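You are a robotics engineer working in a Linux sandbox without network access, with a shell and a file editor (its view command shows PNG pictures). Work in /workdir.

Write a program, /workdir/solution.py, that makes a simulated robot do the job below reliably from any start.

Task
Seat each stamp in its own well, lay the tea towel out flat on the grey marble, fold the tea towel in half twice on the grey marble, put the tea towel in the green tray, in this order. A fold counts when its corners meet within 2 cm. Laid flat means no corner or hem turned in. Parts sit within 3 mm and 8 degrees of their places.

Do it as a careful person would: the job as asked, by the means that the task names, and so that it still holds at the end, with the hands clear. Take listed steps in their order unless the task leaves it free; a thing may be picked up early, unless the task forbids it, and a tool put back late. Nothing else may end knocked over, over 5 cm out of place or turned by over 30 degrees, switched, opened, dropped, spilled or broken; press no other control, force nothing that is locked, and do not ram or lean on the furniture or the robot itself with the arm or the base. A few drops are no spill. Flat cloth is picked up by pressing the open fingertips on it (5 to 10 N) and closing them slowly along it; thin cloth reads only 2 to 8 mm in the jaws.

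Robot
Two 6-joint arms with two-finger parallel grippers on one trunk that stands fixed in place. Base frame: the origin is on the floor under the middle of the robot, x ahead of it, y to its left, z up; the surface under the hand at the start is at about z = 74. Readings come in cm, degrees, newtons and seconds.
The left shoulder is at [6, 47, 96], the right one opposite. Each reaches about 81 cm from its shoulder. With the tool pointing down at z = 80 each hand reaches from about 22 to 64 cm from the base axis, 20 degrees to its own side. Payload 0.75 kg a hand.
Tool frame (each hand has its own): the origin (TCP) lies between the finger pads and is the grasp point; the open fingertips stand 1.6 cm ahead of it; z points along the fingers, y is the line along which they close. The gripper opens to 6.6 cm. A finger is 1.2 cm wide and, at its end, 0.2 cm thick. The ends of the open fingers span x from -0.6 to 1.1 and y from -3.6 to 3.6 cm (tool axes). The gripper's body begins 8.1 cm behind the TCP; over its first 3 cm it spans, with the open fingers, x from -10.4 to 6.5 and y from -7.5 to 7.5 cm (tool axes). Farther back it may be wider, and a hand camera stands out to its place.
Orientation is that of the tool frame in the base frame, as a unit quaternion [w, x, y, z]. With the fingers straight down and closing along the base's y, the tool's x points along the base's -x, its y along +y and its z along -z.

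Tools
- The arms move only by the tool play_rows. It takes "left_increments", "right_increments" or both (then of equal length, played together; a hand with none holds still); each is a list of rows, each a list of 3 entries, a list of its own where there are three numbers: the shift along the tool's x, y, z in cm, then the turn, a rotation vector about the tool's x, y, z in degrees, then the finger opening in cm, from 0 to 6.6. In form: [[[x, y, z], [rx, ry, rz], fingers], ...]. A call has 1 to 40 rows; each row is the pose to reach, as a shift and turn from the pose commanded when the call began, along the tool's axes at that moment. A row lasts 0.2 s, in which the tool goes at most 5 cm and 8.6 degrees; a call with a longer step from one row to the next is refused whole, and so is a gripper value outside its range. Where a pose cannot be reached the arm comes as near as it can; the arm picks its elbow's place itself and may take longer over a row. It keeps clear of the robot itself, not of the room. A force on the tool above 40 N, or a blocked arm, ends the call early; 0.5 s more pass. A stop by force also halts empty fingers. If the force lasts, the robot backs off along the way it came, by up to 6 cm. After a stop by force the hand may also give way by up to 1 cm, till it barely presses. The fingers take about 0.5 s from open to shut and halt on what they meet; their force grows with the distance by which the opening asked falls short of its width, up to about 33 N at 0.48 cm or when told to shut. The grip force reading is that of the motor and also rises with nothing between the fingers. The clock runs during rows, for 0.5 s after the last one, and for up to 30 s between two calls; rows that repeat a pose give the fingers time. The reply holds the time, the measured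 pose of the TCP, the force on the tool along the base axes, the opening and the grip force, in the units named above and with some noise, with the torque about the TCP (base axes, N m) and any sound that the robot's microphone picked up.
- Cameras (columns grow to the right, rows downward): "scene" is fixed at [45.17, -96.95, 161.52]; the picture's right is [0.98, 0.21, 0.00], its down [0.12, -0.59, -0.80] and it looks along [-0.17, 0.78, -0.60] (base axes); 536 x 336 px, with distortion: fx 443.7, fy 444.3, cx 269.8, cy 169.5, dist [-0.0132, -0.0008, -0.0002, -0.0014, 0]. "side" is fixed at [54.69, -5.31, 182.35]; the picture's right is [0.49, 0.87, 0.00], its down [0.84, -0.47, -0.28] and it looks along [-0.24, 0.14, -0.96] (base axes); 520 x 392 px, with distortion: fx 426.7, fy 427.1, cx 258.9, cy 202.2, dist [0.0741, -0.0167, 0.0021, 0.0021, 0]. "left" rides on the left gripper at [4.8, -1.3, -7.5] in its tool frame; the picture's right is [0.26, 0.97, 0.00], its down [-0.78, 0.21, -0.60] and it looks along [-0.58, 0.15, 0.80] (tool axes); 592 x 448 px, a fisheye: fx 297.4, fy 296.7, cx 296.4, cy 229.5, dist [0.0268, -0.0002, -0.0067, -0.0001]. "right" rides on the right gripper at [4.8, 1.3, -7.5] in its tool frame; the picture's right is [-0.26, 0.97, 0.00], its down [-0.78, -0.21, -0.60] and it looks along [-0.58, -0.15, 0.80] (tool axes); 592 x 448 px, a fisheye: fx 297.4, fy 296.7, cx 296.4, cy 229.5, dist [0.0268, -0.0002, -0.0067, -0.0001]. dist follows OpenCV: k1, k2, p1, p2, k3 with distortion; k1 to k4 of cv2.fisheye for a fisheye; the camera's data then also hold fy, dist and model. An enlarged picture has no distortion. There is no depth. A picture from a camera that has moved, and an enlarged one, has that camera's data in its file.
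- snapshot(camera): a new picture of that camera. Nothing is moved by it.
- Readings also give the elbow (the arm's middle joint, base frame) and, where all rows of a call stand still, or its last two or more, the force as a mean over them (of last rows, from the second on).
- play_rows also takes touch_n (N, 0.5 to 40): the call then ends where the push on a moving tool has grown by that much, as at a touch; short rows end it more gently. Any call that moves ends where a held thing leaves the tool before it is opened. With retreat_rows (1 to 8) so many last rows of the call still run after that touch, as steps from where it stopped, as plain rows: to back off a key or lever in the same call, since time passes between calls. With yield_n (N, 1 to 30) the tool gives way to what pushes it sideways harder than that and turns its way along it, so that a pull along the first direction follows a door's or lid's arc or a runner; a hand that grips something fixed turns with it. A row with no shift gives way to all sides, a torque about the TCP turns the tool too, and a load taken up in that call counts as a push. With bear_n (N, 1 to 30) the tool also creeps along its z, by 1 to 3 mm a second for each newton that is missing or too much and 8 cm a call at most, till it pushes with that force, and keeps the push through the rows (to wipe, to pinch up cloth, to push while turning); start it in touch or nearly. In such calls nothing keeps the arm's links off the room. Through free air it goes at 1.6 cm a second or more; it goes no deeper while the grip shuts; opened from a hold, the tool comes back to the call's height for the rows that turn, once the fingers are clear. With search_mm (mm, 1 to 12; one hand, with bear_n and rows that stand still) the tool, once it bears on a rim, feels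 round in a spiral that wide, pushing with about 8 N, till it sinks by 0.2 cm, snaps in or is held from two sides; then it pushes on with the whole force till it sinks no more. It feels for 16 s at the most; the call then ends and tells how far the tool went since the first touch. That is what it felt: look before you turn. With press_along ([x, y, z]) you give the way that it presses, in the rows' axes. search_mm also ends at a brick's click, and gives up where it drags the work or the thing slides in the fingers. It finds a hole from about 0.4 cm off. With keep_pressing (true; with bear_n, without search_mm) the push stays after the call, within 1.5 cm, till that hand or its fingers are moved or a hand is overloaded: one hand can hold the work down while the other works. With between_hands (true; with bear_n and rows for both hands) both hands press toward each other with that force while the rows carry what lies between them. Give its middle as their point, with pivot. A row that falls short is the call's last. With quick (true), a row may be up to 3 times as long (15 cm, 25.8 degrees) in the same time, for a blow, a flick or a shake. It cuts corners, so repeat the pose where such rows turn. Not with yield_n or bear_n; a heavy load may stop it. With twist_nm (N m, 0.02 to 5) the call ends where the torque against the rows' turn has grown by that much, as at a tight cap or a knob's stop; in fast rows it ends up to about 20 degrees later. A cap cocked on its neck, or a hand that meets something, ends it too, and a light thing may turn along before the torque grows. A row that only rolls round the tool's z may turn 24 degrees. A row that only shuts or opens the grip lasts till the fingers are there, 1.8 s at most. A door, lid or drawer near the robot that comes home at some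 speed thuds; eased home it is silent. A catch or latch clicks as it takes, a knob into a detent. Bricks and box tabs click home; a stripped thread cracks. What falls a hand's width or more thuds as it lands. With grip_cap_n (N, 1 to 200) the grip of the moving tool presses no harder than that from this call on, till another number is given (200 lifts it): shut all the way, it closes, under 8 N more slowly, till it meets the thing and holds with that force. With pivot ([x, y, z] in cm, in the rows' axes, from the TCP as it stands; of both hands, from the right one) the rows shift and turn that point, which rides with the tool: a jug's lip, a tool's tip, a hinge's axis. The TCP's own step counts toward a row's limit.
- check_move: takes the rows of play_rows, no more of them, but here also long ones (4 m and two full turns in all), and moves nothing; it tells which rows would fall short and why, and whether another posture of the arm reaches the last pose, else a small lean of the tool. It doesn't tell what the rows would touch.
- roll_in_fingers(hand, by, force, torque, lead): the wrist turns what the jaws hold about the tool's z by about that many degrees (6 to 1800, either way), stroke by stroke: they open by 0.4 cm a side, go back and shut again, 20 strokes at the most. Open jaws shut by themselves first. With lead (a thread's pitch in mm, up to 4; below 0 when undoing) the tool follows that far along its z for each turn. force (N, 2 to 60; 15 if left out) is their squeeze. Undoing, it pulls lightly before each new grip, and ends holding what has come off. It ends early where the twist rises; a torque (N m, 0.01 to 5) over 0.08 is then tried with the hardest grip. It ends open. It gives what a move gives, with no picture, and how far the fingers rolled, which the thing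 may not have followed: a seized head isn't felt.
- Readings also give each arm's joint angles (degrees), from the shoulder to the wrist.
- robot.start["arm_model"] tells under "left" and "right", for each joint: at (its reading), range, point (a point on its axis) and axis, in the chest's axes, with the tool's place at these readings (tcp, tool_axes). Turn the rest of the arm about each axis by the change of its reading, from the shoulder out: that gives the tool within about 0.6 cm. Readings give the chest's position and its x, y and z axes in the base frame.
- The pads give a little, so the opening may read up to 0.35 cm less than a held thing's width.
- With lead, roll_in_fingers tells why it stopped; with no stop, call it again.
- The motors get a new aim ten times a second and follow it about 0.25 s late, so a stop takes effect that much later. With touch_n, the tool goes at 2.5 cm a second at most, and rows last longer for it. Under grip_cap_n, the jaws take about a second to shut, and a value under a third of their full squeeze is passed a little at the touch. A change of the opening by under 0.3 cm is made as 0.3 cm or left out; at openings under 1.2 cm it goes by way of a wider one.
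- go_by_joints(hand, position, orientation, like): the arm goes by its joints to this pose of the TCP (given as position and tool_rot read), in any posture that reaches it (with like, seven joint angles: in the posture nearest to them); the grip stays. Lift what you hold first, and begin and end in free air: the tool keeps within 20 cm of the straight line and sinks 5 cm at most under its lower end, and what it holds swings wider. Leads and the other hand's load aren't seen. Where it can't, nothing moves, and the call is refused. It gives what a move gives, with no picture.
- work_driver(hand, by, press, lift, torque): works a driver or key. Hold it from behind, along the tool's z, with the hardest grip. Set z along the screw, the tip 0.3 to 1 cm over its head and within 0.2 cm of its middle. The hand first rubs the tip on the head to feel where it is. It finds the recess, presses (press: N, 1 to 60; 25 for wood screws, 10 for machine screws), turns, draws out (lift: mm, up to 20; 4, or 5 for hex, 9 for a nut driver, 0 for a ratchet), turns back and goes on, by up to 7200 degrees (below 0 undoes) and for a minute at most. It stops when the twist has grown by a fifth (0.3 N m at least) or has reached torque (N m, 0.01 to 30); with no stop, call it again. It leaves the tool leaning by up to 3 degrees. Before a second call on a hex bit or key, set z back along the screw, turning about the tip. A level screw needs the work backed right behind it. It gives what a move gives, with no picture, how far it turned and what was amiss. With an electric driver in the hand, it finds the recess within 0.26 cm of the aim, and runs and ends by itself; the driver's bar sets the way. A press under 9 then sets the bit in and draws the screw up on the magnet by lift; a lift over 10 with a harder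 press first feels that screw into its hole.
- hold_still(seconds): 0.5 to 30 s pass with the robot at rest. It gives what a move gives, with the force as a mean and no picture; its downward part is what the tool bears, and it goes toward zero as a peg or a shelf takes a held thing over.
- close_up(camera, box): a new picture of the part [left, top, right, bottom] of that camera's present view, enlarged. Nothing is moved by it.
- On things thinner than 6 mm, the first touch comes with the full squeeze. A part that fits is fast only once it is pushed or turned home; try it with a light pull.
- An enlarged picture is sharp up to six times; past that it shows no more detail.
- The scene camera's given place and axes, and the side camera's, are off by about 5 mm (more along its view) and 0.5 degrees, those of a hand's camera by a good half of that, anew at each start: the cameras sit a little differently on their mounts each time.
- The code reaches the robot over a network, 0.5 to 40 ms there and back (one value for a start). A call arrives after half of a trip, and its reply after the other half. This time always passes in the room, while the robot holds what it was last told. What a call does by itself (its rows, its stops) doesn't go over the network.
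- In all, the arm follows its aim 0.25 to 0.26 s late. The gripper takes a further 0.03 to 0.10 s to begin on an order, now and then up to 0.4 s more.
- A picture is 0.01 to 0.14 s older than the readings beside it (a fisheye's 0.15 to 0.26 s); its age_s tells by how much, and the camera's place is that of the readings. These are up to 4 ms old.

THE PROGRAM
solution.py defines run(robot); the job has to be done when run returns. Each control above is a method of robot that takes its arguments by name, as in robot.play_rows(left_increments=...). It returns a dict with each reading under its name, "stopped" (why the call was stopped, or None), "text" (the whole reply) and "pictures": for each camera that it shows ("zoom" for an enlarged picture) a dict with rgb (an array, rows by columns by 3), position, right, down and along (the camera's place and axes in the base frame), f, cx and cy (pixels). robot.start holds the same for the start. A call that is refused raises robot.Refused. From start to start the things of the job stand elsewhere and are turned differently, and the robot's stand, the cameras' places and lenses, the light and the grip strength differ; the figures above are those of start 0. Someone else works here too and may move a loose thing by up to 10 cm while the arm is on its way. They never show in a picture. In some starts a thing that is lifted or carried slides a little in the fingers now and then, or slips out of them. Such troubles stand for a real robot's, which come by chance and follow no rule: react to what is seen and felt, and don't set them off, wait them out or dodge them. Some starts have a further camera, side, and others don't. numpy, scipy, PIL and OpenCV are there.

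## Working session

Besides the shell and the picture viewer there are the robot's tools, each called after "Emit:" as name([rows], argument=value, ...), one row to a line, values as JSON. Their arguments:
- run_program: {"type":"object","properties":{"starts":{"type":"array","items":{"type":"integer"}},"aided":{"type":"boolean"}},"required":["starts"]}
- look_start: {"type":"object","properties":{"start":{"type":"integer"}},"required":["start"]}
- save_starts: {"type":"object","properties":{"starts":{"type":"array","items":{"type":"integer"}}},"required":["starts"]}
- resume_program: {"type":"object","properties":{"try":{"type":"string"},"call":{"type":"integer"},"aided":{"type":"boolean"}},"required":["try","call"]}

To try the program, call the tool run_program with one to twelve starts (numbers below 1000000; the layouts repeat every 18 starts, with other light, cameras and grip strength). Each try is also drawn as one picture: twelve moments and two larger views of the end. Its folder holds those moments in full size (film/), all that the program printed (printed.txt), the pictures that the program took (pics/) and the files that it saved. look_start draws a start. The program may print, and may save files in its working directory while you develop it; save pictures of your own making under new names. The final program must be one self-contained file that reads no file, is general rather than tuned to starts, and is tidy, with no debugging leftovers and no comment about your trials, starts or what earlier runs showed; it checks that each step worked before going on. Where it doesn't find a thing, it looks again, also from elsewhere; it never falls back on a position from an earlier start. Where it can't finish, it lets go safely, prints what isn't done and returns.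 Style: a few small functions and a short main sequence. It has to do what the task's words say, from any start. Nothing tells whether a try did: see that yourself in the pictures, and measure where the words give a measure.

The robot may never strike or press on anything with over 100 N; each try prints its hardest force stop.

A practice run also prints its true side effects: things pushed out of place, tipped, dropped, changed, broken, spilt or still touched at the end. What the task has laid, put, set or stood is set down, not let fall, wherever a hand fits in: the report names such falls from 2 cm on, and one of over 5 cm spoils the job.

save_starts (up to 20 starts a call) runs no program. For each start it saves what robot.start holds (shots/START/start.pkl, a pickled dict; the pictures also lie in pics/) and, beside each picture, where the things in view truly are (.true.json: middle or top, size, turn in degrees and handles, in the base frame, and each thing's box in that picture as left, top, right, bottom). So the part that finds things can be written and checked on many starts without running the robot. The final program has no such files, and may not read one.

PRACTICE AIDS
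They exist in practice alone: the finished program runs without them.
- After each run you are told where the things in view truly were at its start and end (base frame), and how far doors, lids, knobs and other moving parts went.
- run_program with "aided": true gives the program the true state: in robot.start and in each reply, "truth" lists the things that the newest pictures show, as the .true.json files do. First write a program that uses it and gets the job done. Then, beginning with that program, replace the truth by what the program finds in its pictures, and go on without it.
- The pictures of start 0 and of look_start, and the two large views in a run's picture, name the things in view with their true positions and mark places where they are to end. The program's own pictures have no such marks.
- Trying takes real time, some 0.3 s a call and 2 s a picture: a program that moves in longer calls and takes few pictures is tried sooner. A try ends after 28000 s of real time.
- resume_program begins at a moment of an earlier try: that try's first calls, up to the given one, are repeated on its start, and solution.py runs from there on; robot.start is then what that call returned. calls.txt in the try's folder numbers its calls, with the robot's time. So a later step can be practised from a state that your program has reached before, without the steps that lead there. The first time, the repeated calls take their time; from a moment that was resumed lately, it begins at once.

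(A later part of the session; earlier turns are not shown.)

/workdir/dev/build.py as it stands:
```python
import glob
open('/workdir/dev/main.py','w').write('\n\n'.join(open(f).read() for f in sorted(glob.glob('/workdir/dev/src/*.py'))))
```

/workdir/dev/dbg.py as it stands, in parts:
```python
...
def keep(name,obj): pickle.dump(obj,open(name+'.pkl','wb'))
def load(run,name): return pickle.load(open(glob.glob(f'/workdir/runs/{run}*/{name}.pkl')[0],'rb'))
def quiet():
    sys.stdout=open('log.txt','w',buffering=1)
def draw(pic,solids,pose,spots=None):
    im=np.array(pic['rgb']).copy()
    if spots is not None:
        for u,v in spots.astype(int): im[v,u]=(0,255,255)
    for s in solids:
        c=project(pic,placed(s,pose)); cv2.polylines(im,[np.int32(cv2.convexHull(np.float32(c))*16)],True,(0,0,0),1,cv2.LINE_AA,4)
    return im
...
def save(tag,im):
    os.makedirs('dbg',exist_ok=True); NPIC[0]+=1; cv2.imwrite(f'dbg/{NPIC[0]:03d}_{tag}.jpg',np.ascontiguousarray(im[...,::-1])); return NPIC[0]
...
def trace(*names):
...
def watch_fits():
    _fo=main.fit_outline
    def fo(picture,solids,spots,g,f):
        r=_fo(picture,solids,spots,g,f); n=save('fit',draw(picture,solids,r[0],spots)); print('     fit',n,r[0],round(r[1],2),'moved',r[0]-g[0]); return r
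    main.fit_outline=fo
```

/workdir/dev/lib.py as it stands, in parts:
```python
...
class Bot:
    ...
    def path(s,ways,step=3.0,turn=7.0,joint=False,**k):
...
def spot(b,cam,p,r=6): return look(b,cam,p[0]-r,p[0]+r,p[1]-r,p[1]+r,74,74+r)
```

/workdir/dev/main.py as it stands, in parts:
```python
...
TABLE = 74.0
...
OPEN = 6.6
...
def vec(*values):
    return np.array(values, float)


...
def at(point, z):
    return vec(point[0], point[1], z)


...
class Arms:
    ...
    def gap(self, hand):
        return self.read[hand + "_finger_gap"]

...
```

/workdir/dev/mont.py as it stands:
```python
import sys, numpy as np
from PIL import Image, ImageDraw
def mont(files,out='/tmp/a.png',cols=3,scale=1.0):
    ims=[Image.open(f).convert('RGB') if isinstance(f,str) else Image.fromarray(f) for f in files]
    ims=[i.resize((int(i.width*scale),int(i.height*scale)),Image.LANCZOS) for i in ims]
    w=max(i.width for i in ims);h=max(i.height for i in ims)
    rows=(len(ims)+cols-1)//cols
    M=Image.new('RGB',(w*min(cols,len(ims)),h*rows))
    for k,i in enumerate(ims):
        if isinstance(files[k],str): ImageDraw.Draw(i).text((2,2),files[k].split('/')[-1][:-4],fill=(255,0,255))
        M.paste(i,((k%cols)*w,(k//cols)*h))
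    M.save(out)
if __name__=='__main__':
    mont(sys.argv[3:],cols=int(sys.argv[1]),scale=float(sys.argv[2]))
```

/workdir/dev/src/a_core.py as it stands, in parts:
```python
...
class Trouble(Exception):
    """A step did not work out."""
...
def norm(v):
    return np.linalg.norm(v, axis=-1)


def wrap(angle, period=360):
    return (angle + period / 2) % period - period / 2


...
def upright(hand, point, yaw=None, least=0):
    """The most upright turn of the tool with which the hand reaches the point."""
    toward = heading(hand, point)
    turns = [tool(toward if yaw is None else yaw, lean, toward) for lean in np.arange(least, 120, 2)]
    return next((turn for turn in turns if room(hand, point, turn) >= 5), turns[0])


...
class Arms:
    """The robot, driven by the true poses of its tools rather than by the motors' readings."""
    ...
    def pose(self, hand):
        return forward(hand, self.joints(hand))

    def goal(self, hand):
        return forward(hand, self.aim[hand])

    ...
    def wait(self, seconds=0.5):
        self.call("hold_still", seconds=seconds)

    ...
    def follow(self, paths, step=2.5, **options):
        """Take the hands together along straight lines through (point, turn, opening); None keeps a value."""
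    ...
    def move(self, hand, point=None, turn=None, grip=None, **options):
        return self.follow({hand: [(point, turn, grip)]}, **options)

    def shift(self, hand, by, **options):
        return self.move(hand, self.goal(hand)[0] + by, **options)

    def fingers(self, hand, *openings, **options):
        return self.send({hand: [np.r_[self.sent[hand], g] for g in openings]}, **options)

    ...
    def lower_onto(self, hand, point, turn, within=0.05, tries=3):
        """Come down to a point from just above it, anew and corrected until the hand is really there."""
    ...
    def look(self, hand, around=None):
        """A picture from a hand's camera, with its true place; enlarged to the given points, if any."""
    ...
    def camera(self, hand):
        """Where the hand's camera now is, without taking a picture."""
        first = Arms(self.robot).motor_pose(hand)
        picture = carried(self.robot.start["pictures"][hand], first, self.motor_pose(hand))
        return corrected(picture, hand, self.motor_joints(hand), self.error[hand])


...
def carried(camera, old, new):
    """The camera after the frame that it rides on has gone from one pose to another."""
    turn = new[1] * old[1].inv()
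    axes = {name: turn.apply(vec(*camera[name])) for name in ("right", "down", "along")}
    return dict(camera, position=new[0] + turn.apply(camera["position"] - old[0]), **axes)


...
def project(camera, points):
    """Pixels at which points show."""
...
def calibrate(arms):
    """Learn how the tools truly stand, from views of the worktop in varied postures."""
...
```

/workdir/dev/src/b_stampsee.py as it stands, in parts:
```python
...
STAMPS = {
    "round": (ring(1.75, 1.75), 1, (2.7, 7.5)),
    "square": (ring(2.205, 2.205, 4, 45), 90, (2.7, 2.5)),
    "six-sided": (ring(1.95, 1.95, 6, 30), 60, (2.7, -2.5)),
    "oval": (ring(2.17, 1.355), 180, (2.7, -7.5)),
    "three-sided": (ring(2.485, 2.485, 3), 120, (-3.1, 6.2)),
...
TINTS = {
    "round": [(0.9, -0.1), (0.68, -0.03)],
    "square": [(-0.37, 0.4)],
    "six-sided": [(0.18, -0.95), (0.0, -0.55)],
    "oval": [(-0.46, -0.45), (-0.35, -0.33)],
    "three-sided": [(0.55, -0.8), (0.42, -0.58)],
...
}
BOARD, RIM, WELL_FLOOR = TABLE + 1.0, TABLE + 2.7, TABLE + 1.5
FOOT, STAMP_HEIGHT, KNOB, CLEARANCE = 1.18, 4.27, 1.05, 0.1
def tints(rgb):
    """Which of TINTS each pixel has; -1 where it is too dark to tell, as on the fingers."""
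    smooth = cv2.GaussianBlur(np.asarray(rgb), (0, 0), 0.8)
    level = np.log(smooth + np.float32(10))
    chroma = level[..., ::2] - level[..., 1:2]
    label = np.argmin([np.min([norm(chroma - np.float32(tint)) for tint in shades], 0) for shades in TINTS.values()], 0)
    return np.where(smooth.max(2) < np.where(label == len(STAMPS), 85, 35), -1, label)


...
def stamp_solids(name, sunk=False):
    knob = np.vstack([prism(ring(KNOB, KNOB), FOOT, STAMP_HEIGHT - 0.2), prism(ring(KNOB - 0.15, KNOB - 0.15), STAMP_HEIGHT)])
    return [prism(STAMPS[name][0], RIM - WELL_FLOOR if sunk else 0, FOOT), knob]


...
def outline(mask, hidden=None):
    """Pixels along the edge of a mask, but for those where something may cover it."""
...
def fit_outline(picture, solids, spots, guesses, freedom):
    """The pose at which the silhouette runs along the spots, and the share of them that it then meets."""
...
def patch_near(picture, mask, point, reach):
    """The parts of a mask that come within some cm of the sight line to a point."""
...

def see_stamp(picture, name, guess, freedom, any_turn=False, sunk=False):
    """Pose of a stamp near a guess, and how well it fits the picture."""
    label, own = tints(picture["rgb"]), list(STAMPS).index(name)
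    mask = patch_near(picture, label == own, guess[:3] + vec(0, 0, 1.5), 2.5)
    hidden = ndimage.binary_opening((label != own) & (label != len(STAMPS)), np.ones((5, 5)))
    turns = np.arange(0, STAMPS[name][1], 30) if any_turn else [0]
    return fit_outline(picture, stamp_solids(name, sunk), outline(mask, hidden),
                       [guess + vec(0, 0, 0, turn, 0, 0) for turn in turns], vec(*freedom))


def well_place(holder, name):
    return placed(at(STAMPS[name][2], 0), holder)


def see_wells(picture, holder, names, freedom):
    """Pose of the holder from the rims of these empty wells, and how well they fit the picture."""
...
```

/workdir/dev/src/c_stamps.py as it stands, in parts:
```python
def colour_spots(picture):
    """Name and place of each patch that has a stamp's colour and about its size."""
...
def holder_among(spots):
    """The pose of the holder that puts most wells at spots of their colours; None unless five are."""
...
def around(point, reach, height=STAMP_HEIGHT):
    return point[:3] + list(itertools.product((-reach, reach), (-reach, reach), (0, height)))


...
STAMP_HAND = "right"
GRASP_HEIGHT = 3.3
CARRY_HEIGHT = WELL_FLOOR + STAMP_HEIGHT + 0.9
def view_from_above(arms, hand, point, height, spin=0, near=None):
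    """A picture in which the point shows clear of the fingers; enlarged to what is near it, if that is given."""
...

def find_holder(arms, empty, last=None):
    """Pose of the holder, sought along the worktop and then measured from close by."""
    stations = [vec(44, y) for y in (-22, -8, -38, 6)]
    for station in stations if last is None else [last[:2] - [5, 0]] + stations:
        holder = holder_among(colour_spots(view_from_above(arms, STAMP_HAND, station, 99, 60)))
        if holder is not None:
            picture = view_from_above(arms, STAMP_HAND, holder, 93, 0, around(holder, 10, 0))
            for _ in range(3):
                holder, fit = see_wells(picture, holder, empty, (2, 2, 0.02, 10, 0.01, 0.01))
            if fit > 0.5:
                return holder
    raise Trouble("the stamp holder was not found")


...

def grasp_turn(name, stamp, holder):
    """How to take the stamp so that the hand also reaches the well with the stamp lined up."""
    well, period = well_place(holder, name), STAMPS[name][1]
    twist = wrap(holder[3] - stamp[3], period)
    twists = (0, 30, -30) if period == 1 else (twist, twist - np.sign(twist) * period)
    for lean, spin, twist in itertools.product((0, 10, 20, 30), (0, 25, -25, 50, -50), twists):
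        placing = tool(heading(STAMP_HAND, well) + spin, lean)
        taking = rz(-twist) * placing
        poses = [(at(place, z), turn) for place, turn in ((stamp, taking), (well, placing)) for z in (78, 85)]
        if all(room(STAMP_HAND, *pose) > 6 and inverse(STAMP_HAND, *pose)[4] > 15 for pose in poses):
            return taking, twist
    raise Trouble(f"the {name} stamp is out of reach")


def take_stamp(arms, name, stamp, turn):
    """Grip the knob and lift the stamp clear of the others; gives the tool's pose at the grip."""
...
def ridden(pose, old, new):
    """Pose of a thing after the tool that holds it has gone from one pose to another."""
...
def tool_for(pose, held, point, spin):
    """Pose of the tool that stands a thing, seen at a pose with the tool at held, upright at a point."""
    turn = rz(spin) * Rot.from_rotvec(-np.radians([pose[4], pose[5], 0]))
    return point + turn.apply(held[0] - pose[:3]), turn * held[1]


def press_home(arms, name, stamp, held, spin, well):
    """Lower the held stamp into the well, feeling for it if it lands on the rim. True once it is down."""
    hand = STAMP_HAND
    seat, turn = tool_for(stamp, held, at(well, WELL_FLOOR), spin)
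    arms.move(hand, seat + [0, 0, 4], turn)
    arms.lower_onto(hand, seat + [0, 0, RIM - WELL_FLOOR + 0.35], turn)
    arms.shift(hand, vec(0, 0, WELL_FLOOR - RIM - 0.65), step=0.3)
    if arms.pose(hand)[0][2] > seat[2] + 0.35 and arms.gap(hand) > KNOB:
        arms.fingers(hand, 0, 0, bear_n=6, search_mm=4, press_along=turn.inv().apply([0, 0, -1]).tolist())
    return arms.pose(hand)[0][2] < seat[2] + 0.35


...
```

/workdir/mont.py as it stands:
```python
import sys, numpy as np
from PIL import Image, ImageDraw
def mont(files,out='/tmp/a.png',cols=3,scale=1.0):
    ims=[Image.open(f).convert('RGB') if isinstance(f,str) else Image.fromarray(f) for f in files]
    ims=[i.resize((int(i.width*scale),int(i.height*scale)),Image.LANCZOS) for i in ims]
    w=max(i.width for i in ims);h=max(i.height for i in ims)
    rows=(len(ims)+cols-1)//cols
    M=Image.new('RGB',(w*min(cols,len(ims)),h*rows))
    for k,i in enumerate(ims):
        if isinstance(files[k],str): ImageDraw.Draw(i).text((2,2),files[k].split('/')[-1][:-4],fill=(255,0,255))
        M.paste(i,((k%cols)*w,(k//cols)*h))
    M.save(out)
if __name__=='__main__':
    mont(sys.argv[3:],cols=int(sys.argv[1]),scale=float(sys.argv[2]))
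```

```bash
cd /workdir/dev
python3 - <<'E'
s=open('src/b_stampsee.py').read()
s=s.replace("TABLE + 2.7, TABLE + 1.5","TABLE + 2.7, TABLE + 1.8")
s=s.replace('''    """Which of TINTS each pixel has; -1 where it is too dark to tell, as on the fingers."""''','''    """Which of TINTS each pixel has; -1 where it is too dark or too glaring to tell."""''')
s=s.replace('''    return np.where(smooth.max(2) < np.where(label == len(STAMPS), 85, 35), -1, label)
''','''    plain, brightest = label == len(STAMPS), smooth.max(2)
    return np.where((brightest < np.where(plain, 70, 35)) | (plain & (brightest > 250) & (smooth.min(2) < 215)), -1, label)
''')
a=s.index('def see_stamp'); b=s.index('def well_place')
s=s[:a]+'''def see_stamp(picture, name, guess, freedom, any_turn=False, sunk=False, fingers=None):
    """Pose of a stamp near a guess, and how well it fits the picture; fingers is the tool's pose if it holds it."""
    label, own = tints(picture["rgb"]), list(STAMPS).index(name)
    mask = patch_near(picture, label == own, guess[:3] + vec(0, 0, 1.5), 2.5)
    hidden = np.uint8(ndimage.binary_opening((label != own) & (label != len(STAMPS)), np.ones((5, 5))))
    if fingers is not None:
        behind = [[0.75, -6, 1.75], [0.75, 6, 1.75], [0, 6, -3], [0, -6, -3]]
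        cv2.fillPoly(hidden, [np.int32(project(picture, fingers[0] + fingers[1].apply(behind)))], 1)
    turns = np.arange(0, STAMPS[name][1], 30) if any_turn else [0]
    return fit_outline(picture, stamp_solids(name, sunk), outline(mask, hidden > 0),
                       [guess + vec(0, 0, 0, turn, 0, 0) for turn in turns], vec(*freedom))


'''+s[b:]
open('src/b_stampsee.py','w').write(s)

s=open('src/c_stamps.py').read()
a=s.index('def find_holder'); b=s.index('def grasp_turn')
s=s[:a]+'''def measure_holder(arms, holder, empty):
    """Pose of the holder from a close look at its empty wells; None if it is not about there."""
    picture = view_from_above(arms, STAMP_HAND, holder, 93, 0, around(holder, 10, 0))
    for _ in range(3):
        holder, fit = see_wells(picture, holder, empty, (2, 2, 0.02, 10, 0.01, 0.01))
    return holder if fit > 0.55 else None


def find_holder(arms, empty, last=None):
    """Pose of the holder: where it last was, or else sought along the worktop."""
    holder = None if last is None else measure_holder(arms, last, empty)
    for y in (-22, -8, -36, 6):
        if holder is None:
            rough = holder_among(colour_spots(view_from_above(arms, STAMP_HAND, vec(43, y), 99, 60)))
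            holder = None if rough is None else measure_holder(arms, rough, empty)
    if holder is None:
        raise Trouble("the stamp holder was not found")
    return holder


def loose_stamps(arms, holder, wanted):
    """Rough places of the stamps on and about the board, from as many views as it takes to see the wanted one."""
    board, places = holder[:3] - [13, 0, 0], {}
    for offset, spin in (((0, 0), 0), ((0, -7), 60), ((4, 10), -30), ((12, 0), 0), ((0, -14), 0), ((-3, 16), 0)):
        spots = colour_spots(view_from_above(arms, STAMP_HAND, board[:2] + offset, 99, spin))
        for name, place in sorted(spots, key=lambda spot: norm(spot[1] - board)):
            if norm(place - well_place(holder, name)) > 2.5 and np.abs(place - board).max() < 21:
                places.setdefault(name, place)
        if wanted in places:
            break
    return places


def measure_stamp(arms, name, place):
    """Pose of a standing stamp from a close look."""
    for _ in range(2):
        guess = vec(*place[:2], BOARD, 0, 0, 0)
        picture = view_from_above(arms, STAMP_HAND, place, 85.5, 0, around(guess, 4))
        place, fit = see_stamp(picture, name, guess, (3, 3, 1, 30, 1, 1), any_turn=True)
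        if fit > 0.5 and norm((place - guess)[:2]) < 1.5:
            if abs(place[2] - BOARD) < 0.45 and norm(place[4:]) < 4:
                place = see_stamp(picture, name, vec(*place[:2], BOARD, place[3], 0, 0), (1, 1, 0.01, 10, 0.01, 0.01))[0]
            return place
        if fit < 0.3:
            break
    raise Trouble(f"the {name} stamp was not seen standing where it was expected")


'''+s[b:]
a=s.index('def press_home')
s=s[:a]+'''def inspect_held(arms, name, stamp, held, twist, well):
    """Carry the stamp to where it hides its well from the camera, and see how it sits in the fingers."""
    hand = STAMP_HAND
    point, turn = tool_for(stamp, held, at(well, CARRY_HEIGHT), twist)
    sight = carried(arms.camera(hand), arms.pose(hand), (point, turn))["position"] - at(well, CARRY_HEIGHT)
    point = point + at(sight, 0) * (CARRY_HEIGHT - WELL_FLOOR) / sight[2]
    arms.follow({hand: [(at(arms.goal(hand)[0], point[2]), None, None), (point, turn, None)]}, step=2)
    arms.wait()
    guess, held = ridden(stamp, held, arms.pose(hand)), arms.pose(hand)
    if arms.gap(hand) < KNOB:
        raise Trouble(f"the {name} stamp slipped out of the fingers")
    return (*see_stamp(arms.look(hand, around(guess, 3.2)), name, guess, (1, 1, 0.2, 10, 0.5, 0.5), fingers=held), held)


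def press_home(arms, seat, turn):
    """Lower the held stamp until the tool is at seat. False if it meets something above that."""
    hand, hover = STAMP_HAND, seat + [0, 0, RIM - WELL_FLOOR + 0.35]
    arms.move(hand, seat + [0, 0, 4.5], turn)
    if arms.move(hand, hover, step=0.8, touch_n=12) and arms.pose(hand)[0][2] < hover[2] + 0.5 and arms.lower_onto(hand, hover, turn):
        arms.shift(hand, seat - hover - [0, 0, 0.25], step=0.3)
    return arms.pose(hand)[0][2] < seat[2] + 0.45 and arms.gap(hand) > KNOB


def let_go_stamp(arms):
    arms.fingers(STAMP_HAND, 2.4, 3.2, 3.2)
    arms.shift(STAMP_HAND, vec(0, 0, 5), step=1.5)
    arms.fingers(STAMP_HAND, OPEN)


def seat_stamp(arms, name, stamp, holder, spare):
    """Put a stamp into its well; if it will not go in, stand it at the spare place."""
    hand, well = STAMP_HAND, well_place(holder, name)
    turn, twist = grasp_turn(name, stamp, holder)
    taken = held = take_stamp(arms, name, stamp, turn)
    for _ in range(2):
        stamp, fit, held = inspect_held(arms, name, stamp, held, twist, well)
        twist = wrap(holder[3] - stamp[3], STAMPS[name][1])
        if fit > 0.5 and press_home(arms, *tool_for(stamp, held, at(well, WELL_FLOOR), twist)):
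            return let_go_stamp(arms)
    point = at(spare, BOARD + GRASP_HEIGHT)
    arms.follow({hand: [(at(arms.goal(hand)[0], held[0][2]), None, None), (at(point, held[0][2]), taken[1], None),
                        (point + [0, 0, 3], None, None)]})
    arms.move(hand, point - [0, 0, 0.4], step=0.6, touch_n=8)
    raise Trouble(f"the {name} stamp did not go into its well")


def is_seated(arms, name, holder):
    guess = np.r_[at(well_place(holder, name), WELL_FLOOR), holder[3:]]
    picture = view_from_above(arms, STAMP_HAND, guess, 86, 0, around(guess, 3.5))
    stamp, fit = see_stamp(picture, name, guess, (1, 1, 1, 10, 2, 2), sunk=True)
    return fit > 0.5 and norm((stamp - guess)[:2]) < 0.45 and stamp[2] < RIM - 0.2 and norm(stamp[4:]) < 6


def seat_stamps(arms):
    """Seat every stamp; gives the names of those that are not."""
    todo, places, first, holder = list(STAMPS), {}, {}, None
    for name in list(STAMPS) * 4:
        if name not in todo:
            continue
        holder = find_holder(arms, todo, holder)
        try:
            if name not in places:
                places = {**places, **loose_stamps(arms, holder, name)}
            stamp = measure_stamp(arms, name, places.pop(name, well_place(holder, name)))
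            seat_stamp(arms, name, stamp, holder, first.setdefault(name, stamp))
            if is_seated(arms, name, holder):
                todo.remove(name)
        except Trouble as trouble:
            print(f"{trouble}; looking again")
            let_go_stamp(arms)
    return todo
'''
open('src/c_stamps.py','w').write(s)
s=open('dbg.py').read()
s=s.replace("n=save('fit',draw(picture,solids,r[0],spots));","n=save('fit',draw(picture,solids,r[0],spots)); keep(f'dbg/{n:03d}',(picture,g,f));")
s+='''
def watch_moves():
    _lo=Arms.lower_onto
    def lo(s,h,p,R,**k):
        r=_lo(s,h,p,R,**k); print('     lower_onto miss',s.pose(h)[0]-p,s.gap(h)); return r
    Arms.lower_onto=lo
    _ph=main.press_home
    def ph(a,seat,turn):
        r=_ph(a,seat,turn); print('     press_home',r,a.pose('right')[0]-seat,a.read['right_force']); return r
    main.press_home=ph
'''
open('dbg.py','w').write(s)
E
python3 build.py
cat > /workdir/solution.py <<'E'
import sys; sys.path.insert(0,'/workdir/dev')
from dbg import *
def run(robot):
    quiet(); watch_fits(); watch_moves(); trace('calibrate','find_holder','loose_stamps','measure_stamp','grasp_turn','take_stamp','is_seated','seat_stamps')
    a=Arms(robot); main.calibrate(a); keep('err',a.error)
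    main.seat_stamps(a)
    p=vec(30,-30,100); a.move('right',p,upright('right',p))
E
```

```text
(no output)
```

Emit:
run_program(starts=[1,3])

```text
start 1: the program ran to its end; ended at 376 s after 290 calls; force stops 0; side effects: none; picture: runs/020_start1/film.png
truly, at the start (base frame, cm): round biscuit stamp middle [28.3, -16.9, 77.2], turned 33.0 degrees; square biscuit stamp middle [36.5, -2.5, 77.2], turned -56.0 degrees; six-sided biscuit stamp middle [35.4, -11.0, 77.2], turned 71.0 degrees; oval biscuit stamp middle [40.9, -20.3, 77.2], turned -6.0 degrees; three-sided biscuit stamp middle [35.0, -19.0, 77.2], turned -125.0 degrees; diamond biscuit stamp middle [27.3, -4.8, 77.2], turned 128.0 degrees; oblong biscuit stamp middle [40.7, -11.5, 77.2], turned -80.0 degrees; tea towel middle [39.9, 30.8, 75.8], its own corners [[41.3, 16.2, 74.1], [45.8, 30.3, 74.1], [33.0, 41.7, 74.1], [35.0, 32.3, 75.6]], 21% lying open; grey marble top [41.0, 25.0, 74.0], turned -90.0 degrees; towel tray top [39.2, 56.6, 74.4], turned -83.0 degrees; drying board middle [40.5, -11.5, 74.5], turned -90.0 degrees; stamp holder middle [50.8, -11.5, 75.8], turned -90.0 degrees; skinning box front clip middle [37.0, -25.1, 74.6], turned to 0.0 degrees (shut 0.0, open 90.0); skinning box lid middle [37.0, -32.5, 75.7], turned -180.0 degrees; skinning box right clip middle [26.7, -32.5, 74.6], turned to 0.0 degrees (shut 0.0, open 90.0); skinning box left clip middle [47.3, -32.5, 74.6], turned to 0.0 degrees (shut 0.0, open 90.0)
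truly, at the end (base frame, cm): round biscuit stamp middle [53.5, -4.0, 78.0], turned 68.0 degrees; square biscuit stamp middle [53.4, -9.1, 78.0], turned -90.0 degrees; six-sided biscuit stamp middle [53.6, -14.0, 78.0], turned 91.0 degrees; oval biscuit stamp middle [53.5, -19.0, 78.0], turned -89.0 degrees; three-sided biscuit stamp middle [48.2, -5.2, 78.0], turned -90.0 degrees; diamond biscuit stamp middle [48.0, -11.5, 78.0], turned 90.0 degrees; oblong biscuit stamp middle [48.1, -18.0, 78.0], turned -90.0 degrees; tea towel middle [39.9, 30.8, 75.8], its own corners [[41.3, 16.2, 74.1], [45.8, 30.3, 74.1], [33.0, 41.7, 74.1], [35.0, 32.3, 75.6]], 21% lying open; grey marble top [41.0, 25.0, 74.0], turned -90.0 degrees; towel tray top [39.2, 56.6, 74.4], turned -83.0 degrees; skinning box right clip middle [26.7, -32.5, 74.6], turned to 0.0 degrees (shut 0.0, open 90.0); skinning box lid middle [37.0, -32.5, 75.7], turned -180.0 degrees; skinning box front clip middle [37.0, -25.1, 74.6], turned to 0.0 degrees (shut 0.0, open 90.0); skinning box back clip middle [37.0, -39.8, 74.6], turned to 0.0 degrees (shut 0.0, open 90.0); skinning box left clip middle [47.3, -32.5, 74.6], turned to 0.0 degrees (shut 0.0, open 90.0); green tray middle [39.2, 56.6, 75.1], turned -83.0 degrees
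truly, parts that move: skinning box front clip turns from 0 (shut) to 90 (open) degrees: 0 at the start, 0 to 0 on the way, 0 at the end; skinning box right clip turns from 0 (shut) to 90 (open) degrees: 0 at the start, 0 to 0 on the way, 0 at the end; skinning box left clip turns from 0 (shut) to 90 (open) degrees: 0 at the start, 0 to 0 on the way, 0 at the end; skinning box back clip turns from 0 (shut) to 90 (open) degrees: 0 at the start, 0 to 0 on the way, 0 at the end

start 3: the program crashed; ended at 281 s after 215 calls; force stops 0; side effects: none; picture: runs/020_start3/film.png
truly, at the start (base frame, cm): round biscuit stamp middle [28.0, -28.7, 77.2], turned -90.0 degrees; square biscuit stamp middle [34.3, -12.0, 77.2], turned 57.0 degrees; six-sided biscuit stamp middle [28.0, -21.5, 77.2], turned -75.0 degrees; oval biscuit stamp middle [34.5, -21.5, 77.2], turned -40.0 degrees; three-sided biscuit stamp middle [40.1, -30.8, 77.2], turned -94.0 degrees; diamond biscuit stamp middle [28.0, -14.3, 77.2], turned -120.0 degrees; oblong biscuit stamp middle [39.5, -20.4, 77.2], turned -88.0 degrees; tea towel middle [39.1, 15.1, 76.0], its own corners [[41.6, 1.1, 74.1], [45.0, 14.7, 74.1], [32.0, 25.9, 74.1], [31.2, 15.6, 74.1]], 21% lying open; grey marble top [41.0, 15.0, 74.0], turned -90.0 degrees; towel tray top [39.0, 49.5, 74.4], turned -90.0 degrees; drying board middle [40.5, -21.5, 74.5], turned -90.0 degrees; stamp holder middle [50.8, -21.5, 75.8], turned -90.0 degrees; skinning box front clip middle [37.0, -35.1, 74.6], turned to 0.0 degrees (shut 0.0, open 90.0); skinning box lid middle [37.0, -42.5, 75.7], turned -180.0 degrees; skinning box left clip middle [47.3, -42.5, 74.6], turned to 0.0 degrees (shut 0.0, open 90.0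); skinning box right clip middle [26.7, -42.5, 74.6], turned to 0.0 degrees (shut 0.0, open 90.0)
truly, at the end (base frame, cm): round biscuit stamp middle [53.6, -14.0, 78.0], turned -90.0 degrees; square biscuit stamp middle [53.5, -19.1, 78.0], turned 90.0 degrees; six-sided biscuit stamp middle [53.5, -24.1, 78.0], turned -90.0 degrees; oval biscuit stamp middle [53.6, -29.0, 78.0], turned -90.0 degrees; three-sided biscuit stamp middle [48.3, -15.3, 78.0], turned -90.0 degrees; diamond biscuit stamp middle [48.0, -21.7, 78.0], turned -90.0 degrees; oblong biscuit stamp middle [39.5, -20.4, 77.2], turned -88.0 degrees; tea towel middle [39.1, 15.1, 76.0], its own corners [[41.6, 1.1, 74.1], [45.0, 14.7, 74.1], [32.0, 25.9, 74.1], [31.2, 15.6, 74.1]], 21% lying open; grey marble top [41.0, 15.0, 74.0], turned -90.0 degrees; towel tray top [39.0, 49.5, 74.4], turned -90.0 degrees; blue thrust collar middle [27.0, 72.0, 74.6], turned -90.0 degrees; green tray middle [39.0, 49.5, 75.1], turned -90.0 degrees; feed auger middle [27.0, 77.5, 75.6], turned -90.0 degrees; red setting ring middle [40.5, 72.5, 74.5], turned -90.0 degrees; drying board middle [40.5, -21.5, 74.5], turned -90.0 degrees; stamp holder middle [50.8, -21.5, 75.8], turned -90.0 degrees
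truly, parts that move: skinning box front clip turns from 0 (shut) to 90 (open) degrees: 0 at the start, 0 to 0 on the way, 0 at the end; skinning box left clip turns from 0 (shut) to 90 (open) degrees: 0 at the start, 0 to 0 on the way, 0 at the end; skinning box right clip turns from 0 (shut) to 90 (open) degrees: 0 at the start, 0 to 0 on the way, 0 at the end; skinning box back clip turns from 0 (shut) to 90 (open) degrees: 0 at the start, 0 to 0 on the way, 0 at the end
Traceback (most recent call last):
  File "solution.py", line 6, in run
    main.seat_stamps(a)
    ~~~~~~~~~~~~~~~~^^^
  File "/workdir/dev/dbg.py", line 48, in g
    try: r=f(*a,**k)
           ~^^^^^^^^
  File "/workdir/dev/main.py", line 758, in seat_stamps
    holder = find_holder(arms, todo, holder)
  File "/workdir/dev/dbg.py", line 48, in g
    try: r=f(*a,**k)
           ~^^^^^^^^
  File "/workdir/dev/main.py", line 624, in find_holder
    raise Trouble("the stamp holder was not found")
main.Trouble: the stamp holder was not found
```

```bash
cd /workdir; grep -v "grasp_turn\|take_stamp" runs/020_start3/log.txt | cut -c1-150 | awk '!/fit/ || !/76\.7/' | head -90; grep -c . runs/020_start1/log.txt; grep "press_home\|is_seated\|note\|again" runs/020_start1/log.txt | cut -c1-200
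```

```text
[44s/74] calibrate() -> (pic, pic, pic, pic, pic, pic, pic, pic)
[54s/90] find_holder() -> [ 50.67 -21.05  76.7    0.18   0.    -0.  ]
[62s/101] loose_stamps(round) -> {oblong:[ 38.91 -20.17  76.7 ], oval:[ 34.32 -21.2   76.7 ], three-sided:[ 38.97 -30.27  76.7 ], square:[ 34.09 -11.7
     fit 4 [ 27.96 -28.34  74.95   2.12   0.08  -0.33] 1.0 moved [-0.05  0.05 -0.05  2.12  0.08 -0.33]
     fit 5 [ 27.95 -28.35  75.     2.03   0.    -0.  ] 1.0 moved [-0.02 -0.   -0.   -0.09  0.   -0.  ]
[66s/107] measure_stamp(round) -> [ 27.95 -28.35  75.     2.03   0.    -0.  ]
     fit 6 [ 51.06 -14.33  81.01  -0.56  -0.06  -0.14] 0.98 moved [-0.05  0.01  0.02 -2.92  0.02  0.  ]
     lower_onto miss [-0.05  0.05 -0.01] 1.94
     press_home True [0.   0.02 0.03] [4.8, 3.1, 10.5]
     fit 7 [ 53.27 -13.58  76.27  -0.09   0.38  -0.36] 1.0 moved [-0.07 -0.04  0.47 -0.28  0.38 -0.36]
[92s/146] is_seated(round) -> True
     fit 8 [ 50.65 -21.07  76.69   0.2    0.    -0.  ] 0.99 moved [-0.02 -0.02 -0.    0.01  0.    0.  ]
     fit 9 [ 50.65 -21.07  76.68   0.25   0.    -0.  ] 0.87 moved [ 0.    0.   -0.01  0.05  0.   -0.  ]
     fit 10 [ 50.65 -21.07  76.68   0.25   0.    -0.  ] 0.87 moved [ 0.  0. -0. -0.  0. -0.]
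[95s/153] find_holder() -> [ 50.65 -21.07  76.68   0.25   0.    -0.  ]
     fit 11 [ 34.12 -11.61  74.94  56.95   0.27  -0.23] 1.0 moved [ 0.03  0.12 -0.06 56.95  0.27 -0.23]
     fit 12 [ 34.1  -11.62  75.    56.92   0.    -0.  ] 1.0 moved [-0.01 -0.01 -0.   -0.04  0.   -0.  ]
[100s/160] measure_stamp(square) -> [ 34.1  -11.62  75.    56.92   0.    -0.  ]
     fit 13 [ 51.17 -19.3   80.77  90.15  -0.07  -0.08] 0.94 moved [ 0.08 -0.06 -0.11 -0.43 -0.    0.  ]
     lower_onto miss [0.01 0.01 0.  ] 1.94
     press_home True [ 0.04 -0.07 -0.09] [4.2, 2.4, 7.3]
     fit 14 [ 53.24 -18.57  76.22   0.39   0.5   -1.11] 1.0 moved [-0.1  -0.01  0.42  0.15  0.5  -1.11]
[124s/189] is_seated(square) -> True
     fit 15 [ 50.64 -21.08  76.69   0.19   0.    -0.  ] 0.95 moved [-0.01 -0.01  0.02 -0.06 -0.   -0.  ]
[127s/194] find_holder() -> [ 50.64 -21.08  76.71   0.19   0.    -0.  ]
     fit 18 [ 27.89 -21.13  74.93  14.86   0.09  -0.57] 0.99 moved [-0.06  0.2  -0.07 14.86  0.09 -0.57]
     fit 19 [ 27.86 -21.14  75.    15.02   0.    -0.  ] 0.91 moved [-0.03 -0.01 -0.    0.16  0.   -0.  ]
[132s/201] measure_stamp(six-sided) -> [ 27.86 -21.14  75.    15.02   0.    -0.  ]
     fit 20 [ 50.95 -24.    80.95   0.37  -0.13   0.2 ] 0.95 moved [-0.02  0.06  0.02 -0.11 -0.04  0.02]
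     lower_onto miss [ 0.01  0.09 -0.04] 1.94
     press_home True [-0.01 -0.07  0.06] [-3.5, -0.7, 8.0]
     fit 21 [ 53.37 -23.63  76.27   0.36   0.83  -1.26] 0.99 moved [ 0.02 -0.06  0.47  0.17  0.82 -1.26]
[158s/233] is_seated(six-sided) -> True
[161s/238] find_holder() -> [ 50.67 -21.06  76.71   0.23   0.    -0.  ]
     fit 25 [ 34.39 -21.13  74.98  50.67   0.16   0.01] 1.0 moved [ 0.07  0.07 -0.02 50.67  0.16  0.01]
     fit 26 [ 34.38 -21.13  75.    50.57   0.    -0.  ] 1.0 moved [-0.  -0.  -0.  -0.1  0.  -0. ]
[166s/243] measure_stamp(oval) -> [ 34.38 -21.13  75.    50.57   0.    -0.  ]
     fit 27 [ 50.88 -28.7   80.99   0.59  -0.18  -0.07] 1.0 moved [-0.02  0.05  0.04  0.17 -0.08  0.02]
     lower_onto miss [-0.01 -0.   -0.02] 1.94
     press_home True [ 0.07 -0.01  0.09] [-0.7, 0.6, 9.9]
     fit 28 [ 53.39 -28.56  76.18   0.08  -0.04  -0.42] 1.0 moved [-0.01 -0.01  0.38 -0.15 -0.04 -0.42]
[192s/278] is_seated(oval) -> True
     fit 30 [ 50.66 -21.07  76.69   0.25   0.01  -0.  ] 0.83 moved [-0.  0. -0.  0.  0. -0.]
     fit 31 [ 50.66 -21.07  76.69   0.25   0.01  -0.  ] 0.83 moved [-0.  0. -0.  0.  0.  0.]
[195s/285] find_holder() -> [ 50.66 -21.07  76.69   0.25   0.01  -0.  ]
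     fit 32 [ 39.52 -30.44  74.84  -3.61  -0.3   -0.27] 0.82 moved [ 0.55 -0.18 -0.16 -3.61 -0.3  -0.27]
     fit 33 [ 39.49 -30.43  75.    -3.46  -0.    -0.  ] 0.82 moved [-0.03  0.02 -0.    0.15 -0.   -0.  ]
[199s/292] measure_stamp(three-sided) -> [ 39.49 -30.43  75.    -3.46  -0.    -0.  ]
     fit 34 [ 45.26 -15.88  80.97   0.14   0.26   0.08] 0.93 moved [-0.02 -0.07  0.03 -0.22  0.04  0.09]
     lower_onto miss [-0.02  0.03 -0.01] 1.94
     press_home True [ 0.03 -0.02  0.01] [2.2, 2.2, 8.1]
     fit 35 [ 47.4  -14.96  76.43   0.35  -0.18  -2.51] 0.97 moved [-0.14 -0.08  0.63  0.1  -0.19 -2.51]
[223s/327] is_seated(three-sided) -> True
     fit 36 [ 50.66 -21.07  76.68   0.34   0.01  -0.  ] 0.73 moved [-0.01 -0.   -0.02  0.09  0.   -0.  ]
     fit 37 [ 50.66 -21.07  76.66   0.34   0.01  -0.  ] 0.73 moved [ 0.   -0.   -0.01 -0.    0.   -0.  ]
     fit 38 [ 50.66 -21.07  76.65   0.34   0.01  -0.  ] 0.73 moved [ 0.   -0.   -0.01 -0.    0.   -0.  ]
[226s/333] find_holder() -> [ 50.66 -21.07  76.65   0.34   0.01  -0.  ]
     fit 39 [ 27.83 -13.95  74.97 150.33   0.06  -0.43] 1.0 moved [  0.02   0.13  -0.03 150.33   0.06  -0.43]
     fit 40 [ 27.81 -13.96  75.   150.41   0.    -0.  ] 1.0 moved [-0.01 -0.   -0.    0.08  0.   -0.  ]
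[229s/338] measure_stamp(diamond) -> [ 27.81 -13.96  75.   150.41   0.    -0.  ]
     fit 41 [  45.6   -21.75   81.02 -179.51   -0.04    0.07] 0.88 moved [ 0.03 -0.06  0.01 -0.2  -0.03  0.12]
     lower_onto miss [-0.01 -0.03  0.02] 1.98
     press_home True [ 0.03 -0.06  0.02] [-0.4, -0.8, 10.5]
     fit 42 [ 47.74 -21.17  76.6    1.22   1.63  -1.63] 0.99 moved [-0.11 -0.08  0.8   0.89  1.62 -1.63]
[255s/375] is_seated(diamond) -> False
     fit 43 [ 50.65 -21.1   76.65   0.59   0.01  -0.  ] 0.49 moved [-0.   -0.03 -0.01  0.26  0.   -0.  ]
     fit 44 [ 50.65 -21.1   76.64   0.6    0.01  -0.  ] 0.49 moved [-0. -0. -0.  0.  0. -0.]
     fit 45 [ 50.65 -21.11  76.64   0.6    0.01  -0.  ] 0.49 moved [-0.   -0.   -0.01  0.    0.   -0.  ]
     fit 48 [ 50.67 -21.08  76.69   0.53   0.    -0.  ] 0.53 moved [-0. -0. -0.  0.  0. -0.]
     fit 51 [ 50.69 -21.08  76.69   0.53   0.    -0.  ] 0.54 moved [ 0. -0. -0. -0.  0. -0.]
[281s] find_holder raised the stamp holder was not found
[281s] seat_stamps raised the stamp holder was not found
128
     press_home True [ 0.1  -0.04  0.02] [-5.0, -4.0, 8.1]
[89s/142] is_seated(round) -> True
     press_home True [-0.05 -0.09 -0.09] [-1.6, -1.0, 5.7]
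[122s/190] is_seated(square) -> True
     press_home True [ 0.02 -0.06  0.13] [-1.7, -1.6, 9.9]
[154s/233] is_seated(six-sided) -> True
   note: 177.7 play_rows ["stopped in row 5 (right hand): the force on the tool changed by as much as was asked; the commanded pose now lies on the row's line, as far along as the tool got"]
     press_home False [-0.29 -0.15  0.96] [-5.3, -2.2, -1.2]
     press_home False [ 0.43 -0.05  2.87] [1.4, 1.2, 4.6]
the oval stamp did not go into its well; looking again
the fingers met something over the three-sided stamp; looking again
     press_home True [ 0.01 -0.02 -0.  ] [5.8, 6.6, 10.8]
[259s/381] is_seated(diamond) -> True
     press_home True [ 0.02 -0.07  0.04] [-1.3, 0.5, 9.8]
[289s/424] is_seated(oblong) -> True
     press_home True [ 0.05 -0.04  0.06] [1.3, 1.4, 10.1]
[323s/473] is_seated(oval) -> True
     press_home True [-0.03 -0.14  0.04] [0.9, 1.7, 8.9]
[372s/550] is_seated(three-sided) -> True
```

```bash
cd /workdir/dev
python3 - <<'E'
s=open('src/b_stampsee.py').read()
s=s.replace('''    hidden = np.uint8(ndimage.binary_opening((label != own) & (label != len(STAMPS)), np.ones((5, 5))))
''','''    hidden = np.uint8(ndimage.binary_opening((label != own) & (label != len(STAMPS)), np.ones((5, 5))))
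    if sunk and mask.any():
        brightness = picture["rgb"].max(2)
        mask = ndimage.binary_opening(mask & (brightness > SH * np.median(brightness[mask])), np.ones((3, 3)))
        hidden[label < 0] = 0
''')
open('/tmp/b.py','w').write(s)
E
cat > t1.py <<'E'
from dbg import *
import re
from mont import mont
exec(open('/tmp/b.py').read(),main.__dict__)
_fo=main.fit_outline; LAST=[]
def fo(picture,solids,spots,g,f):
    r=_fo(picture,solids,spots,g,f); LAST.append((picture,solids,r[0],spots)); return r
main.fit_outline=fo
out=[]
for run in('020_start1','020_start3'):
    L=open(f'../runs/{run}/log.txt').read().split('\n')
    for i,l in enumerate(L):
        m=re.search(r'(is_seated|measure_stamp)\((.*?)\)',l)
        if not m: continue
        n=int(L[i-1].split()[1]); pic,g,f=pickle.load(open(f'../runs/{run}/dbg/{n:03d}.pkl','rb')); r=[]
        g=g[0].copy()
        if m[1]!='is_seated': g[2]-=.9
        for sh in(0.01,.5,.6,.7):
            main.SH=sh; p,q=main.see_stamp(pic,m[2],g,(1,1,1,10,1,1),sunk=True); r.append(f'{p[2]-g[2]:.2f} {q:.2f} t{norm(p[4:]):.1f}')
            if sh==.6 and m[1]=='is_seated' and m[2] in('diamond','three-sided'): out.append(draw(*LAST[-1])[100:500,100:500])
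        print(m[1],m[2],' | '.join(r))
mont(out,cols=4)
E
python3 t1.py
```

```text
measure_stamp round 0.86 1.00 t0.2 | 0.86 1.00 t0.2 | 0.86 1.00 t0.2 | 0.78 1.00 t0.4
is_seated round 0.39 0.97 t0.7 | 0.20 0.99 t0.4 | 0.13 0.99 t0.6 | 0.05 0.99 t0.7
measure_stamp square 0.87 1.00 t0.1 | 0.87 1.00 t0.1 | 0.78 1.00 t0.3 | 0.67 0.64 t0.7
is_seated square 0.30 1.00 t1.5 | 0.13 1.00 t0.8 | 0.06 1.00 t0.9 | -0.01 1.00 t0.9
measure_stamp six-sided 1.03 1.00 t0.3 | 1.03 1.00 t0.3 | 1.03 1.00 t0.3 | 0.97 1.00 t0.5
is_seated six-sided 0.50 1.00 t0.2 | 0.26 1.00 t0.5 | 0.20 1.00 t0.6 | 0.13 1.00 t0.8
measure_stamp oval 1.16 0.98 t0.3 | 1.16 0.98 t0.3 | 1.16 0.98 t0.3 | 1.01 1.00 t0.3
measure_stamp three-sided 1.01 1.00 t0.7 | 1.01 1.00 t0.7 | 1.01 1.00 t0.7 | 0.98 1.00 t0.7
measure_stamp diamond 0.94 1.00 t0.6 | 0.93 1.00 t0.6 | 0.81 1.00 t0.7 | 0.45 0.60 t0.6
is_seated diamond 0.48 1.00 t0.9 | 0.18 1.00 t0.7 | 0.09 1.00 t0.6 | 0.03 1.00 t0.6
measure_stamp oblong 1.08 0.87 t1.1 | 1.08 0.87 t1.1 | 1.08 0.87 t1.1 | 0.96 1.00 t0.6
is_seated oblong 0.30 0.64 t0.1 | 0.15 0.71 t0.6 | 0.10 0.70 t0.7 | 0.02 0.71 t0.8
measure_stamp oval 1.23 0.98 t0.3 | 1.23 0.98 t0.3 | 1.23 0.98 t0.3 | 1.09 0.99 t0.3
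is_seated oval 0.30 1.00 t0.4 | 0.11 1.00 t0.5 | 0.07 1.00 t0.5 | 0.01 1.00 t0.5
measure_stamp three-sided 1.01 1.00 t0.8 | 1.01 1.00 t0.8 | 1.01 1.00 t0.8 | 0.97 1.00 t0.7
is_seated three-sided 0.36 0.58 t0.9 | -0.19 0.65 t0.4 | -0.24 0.65 t0.4 | -0.29 0.66 t0.4
measure_stamp round 0.95 1.00 t0.4 | 0.95 1.00 t0.4 | 0.95 1.00 t0.3 | 0.88 1.00 t0.2
is_seated round 0.45 1.00 t0.5 | 0.18 1.00 t0.5 | 0.12 1.00 t0.6 | 0.07 1.00 t0.6
measure_stamp square 0.97 0.99 t0.5 | 0.97 0.99 t0.5 | 0.97 0.99 t0.5 | 0.82 1.00 t0.2
is_seated square 0.40 1.00 t1.0 | 0.15 1.00 t0.6 | 0.08 1.00 t0.6 | 0.01 1.00 t0.5
measure_stamp six-sided 0.94 1.00 t0.1 | 0.94 1.00 t0.1 | 0.93 1.00 t0.1 | 0.82 1.00 t0.3
is_seated six-sided 0.46 0.99 t1.4 | 0.21 1.00 t0.5 | 0.15 1.00 t0.5 | 0.07 1.00 t0.6
measure_stamp oval 1.06 1.00 t0.1 | 1.06 1.00 t0.1 | 1.06 1.00 t0.1 | 0.95 0.99 t0.0
is_seated oval 0.34 1.00 t0.3 | 0.14 1.00 t0.1 | 0.08 1.00 t0.1 | 0.04 1.00 t0.0
measure_stamp three-sided 0.82 0.54 t0.9 | 0.82 0.54 t0.9 | 0.82 0.54 t0.9 | 0.81 0.54 t0.9
is_seated three-sided 0.36 0.64 t1.5 | 0.16 0.67 t0.6 | 0.09 0.70 t0.5 | -0.02 0.71 t0.6
measure_stamp diamond 1.02 1.00 t0.3 | 1.02 1.00 t0.3 | 0.94 1.00 t0.2 | 0.83 1.00 t0.6
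is_seated diamond 0.76 0.97 t1.9 | 0.26 1.00 t0.7 | 0.16 1.00 t0.6 | 0.06 1.00 t0.5
```

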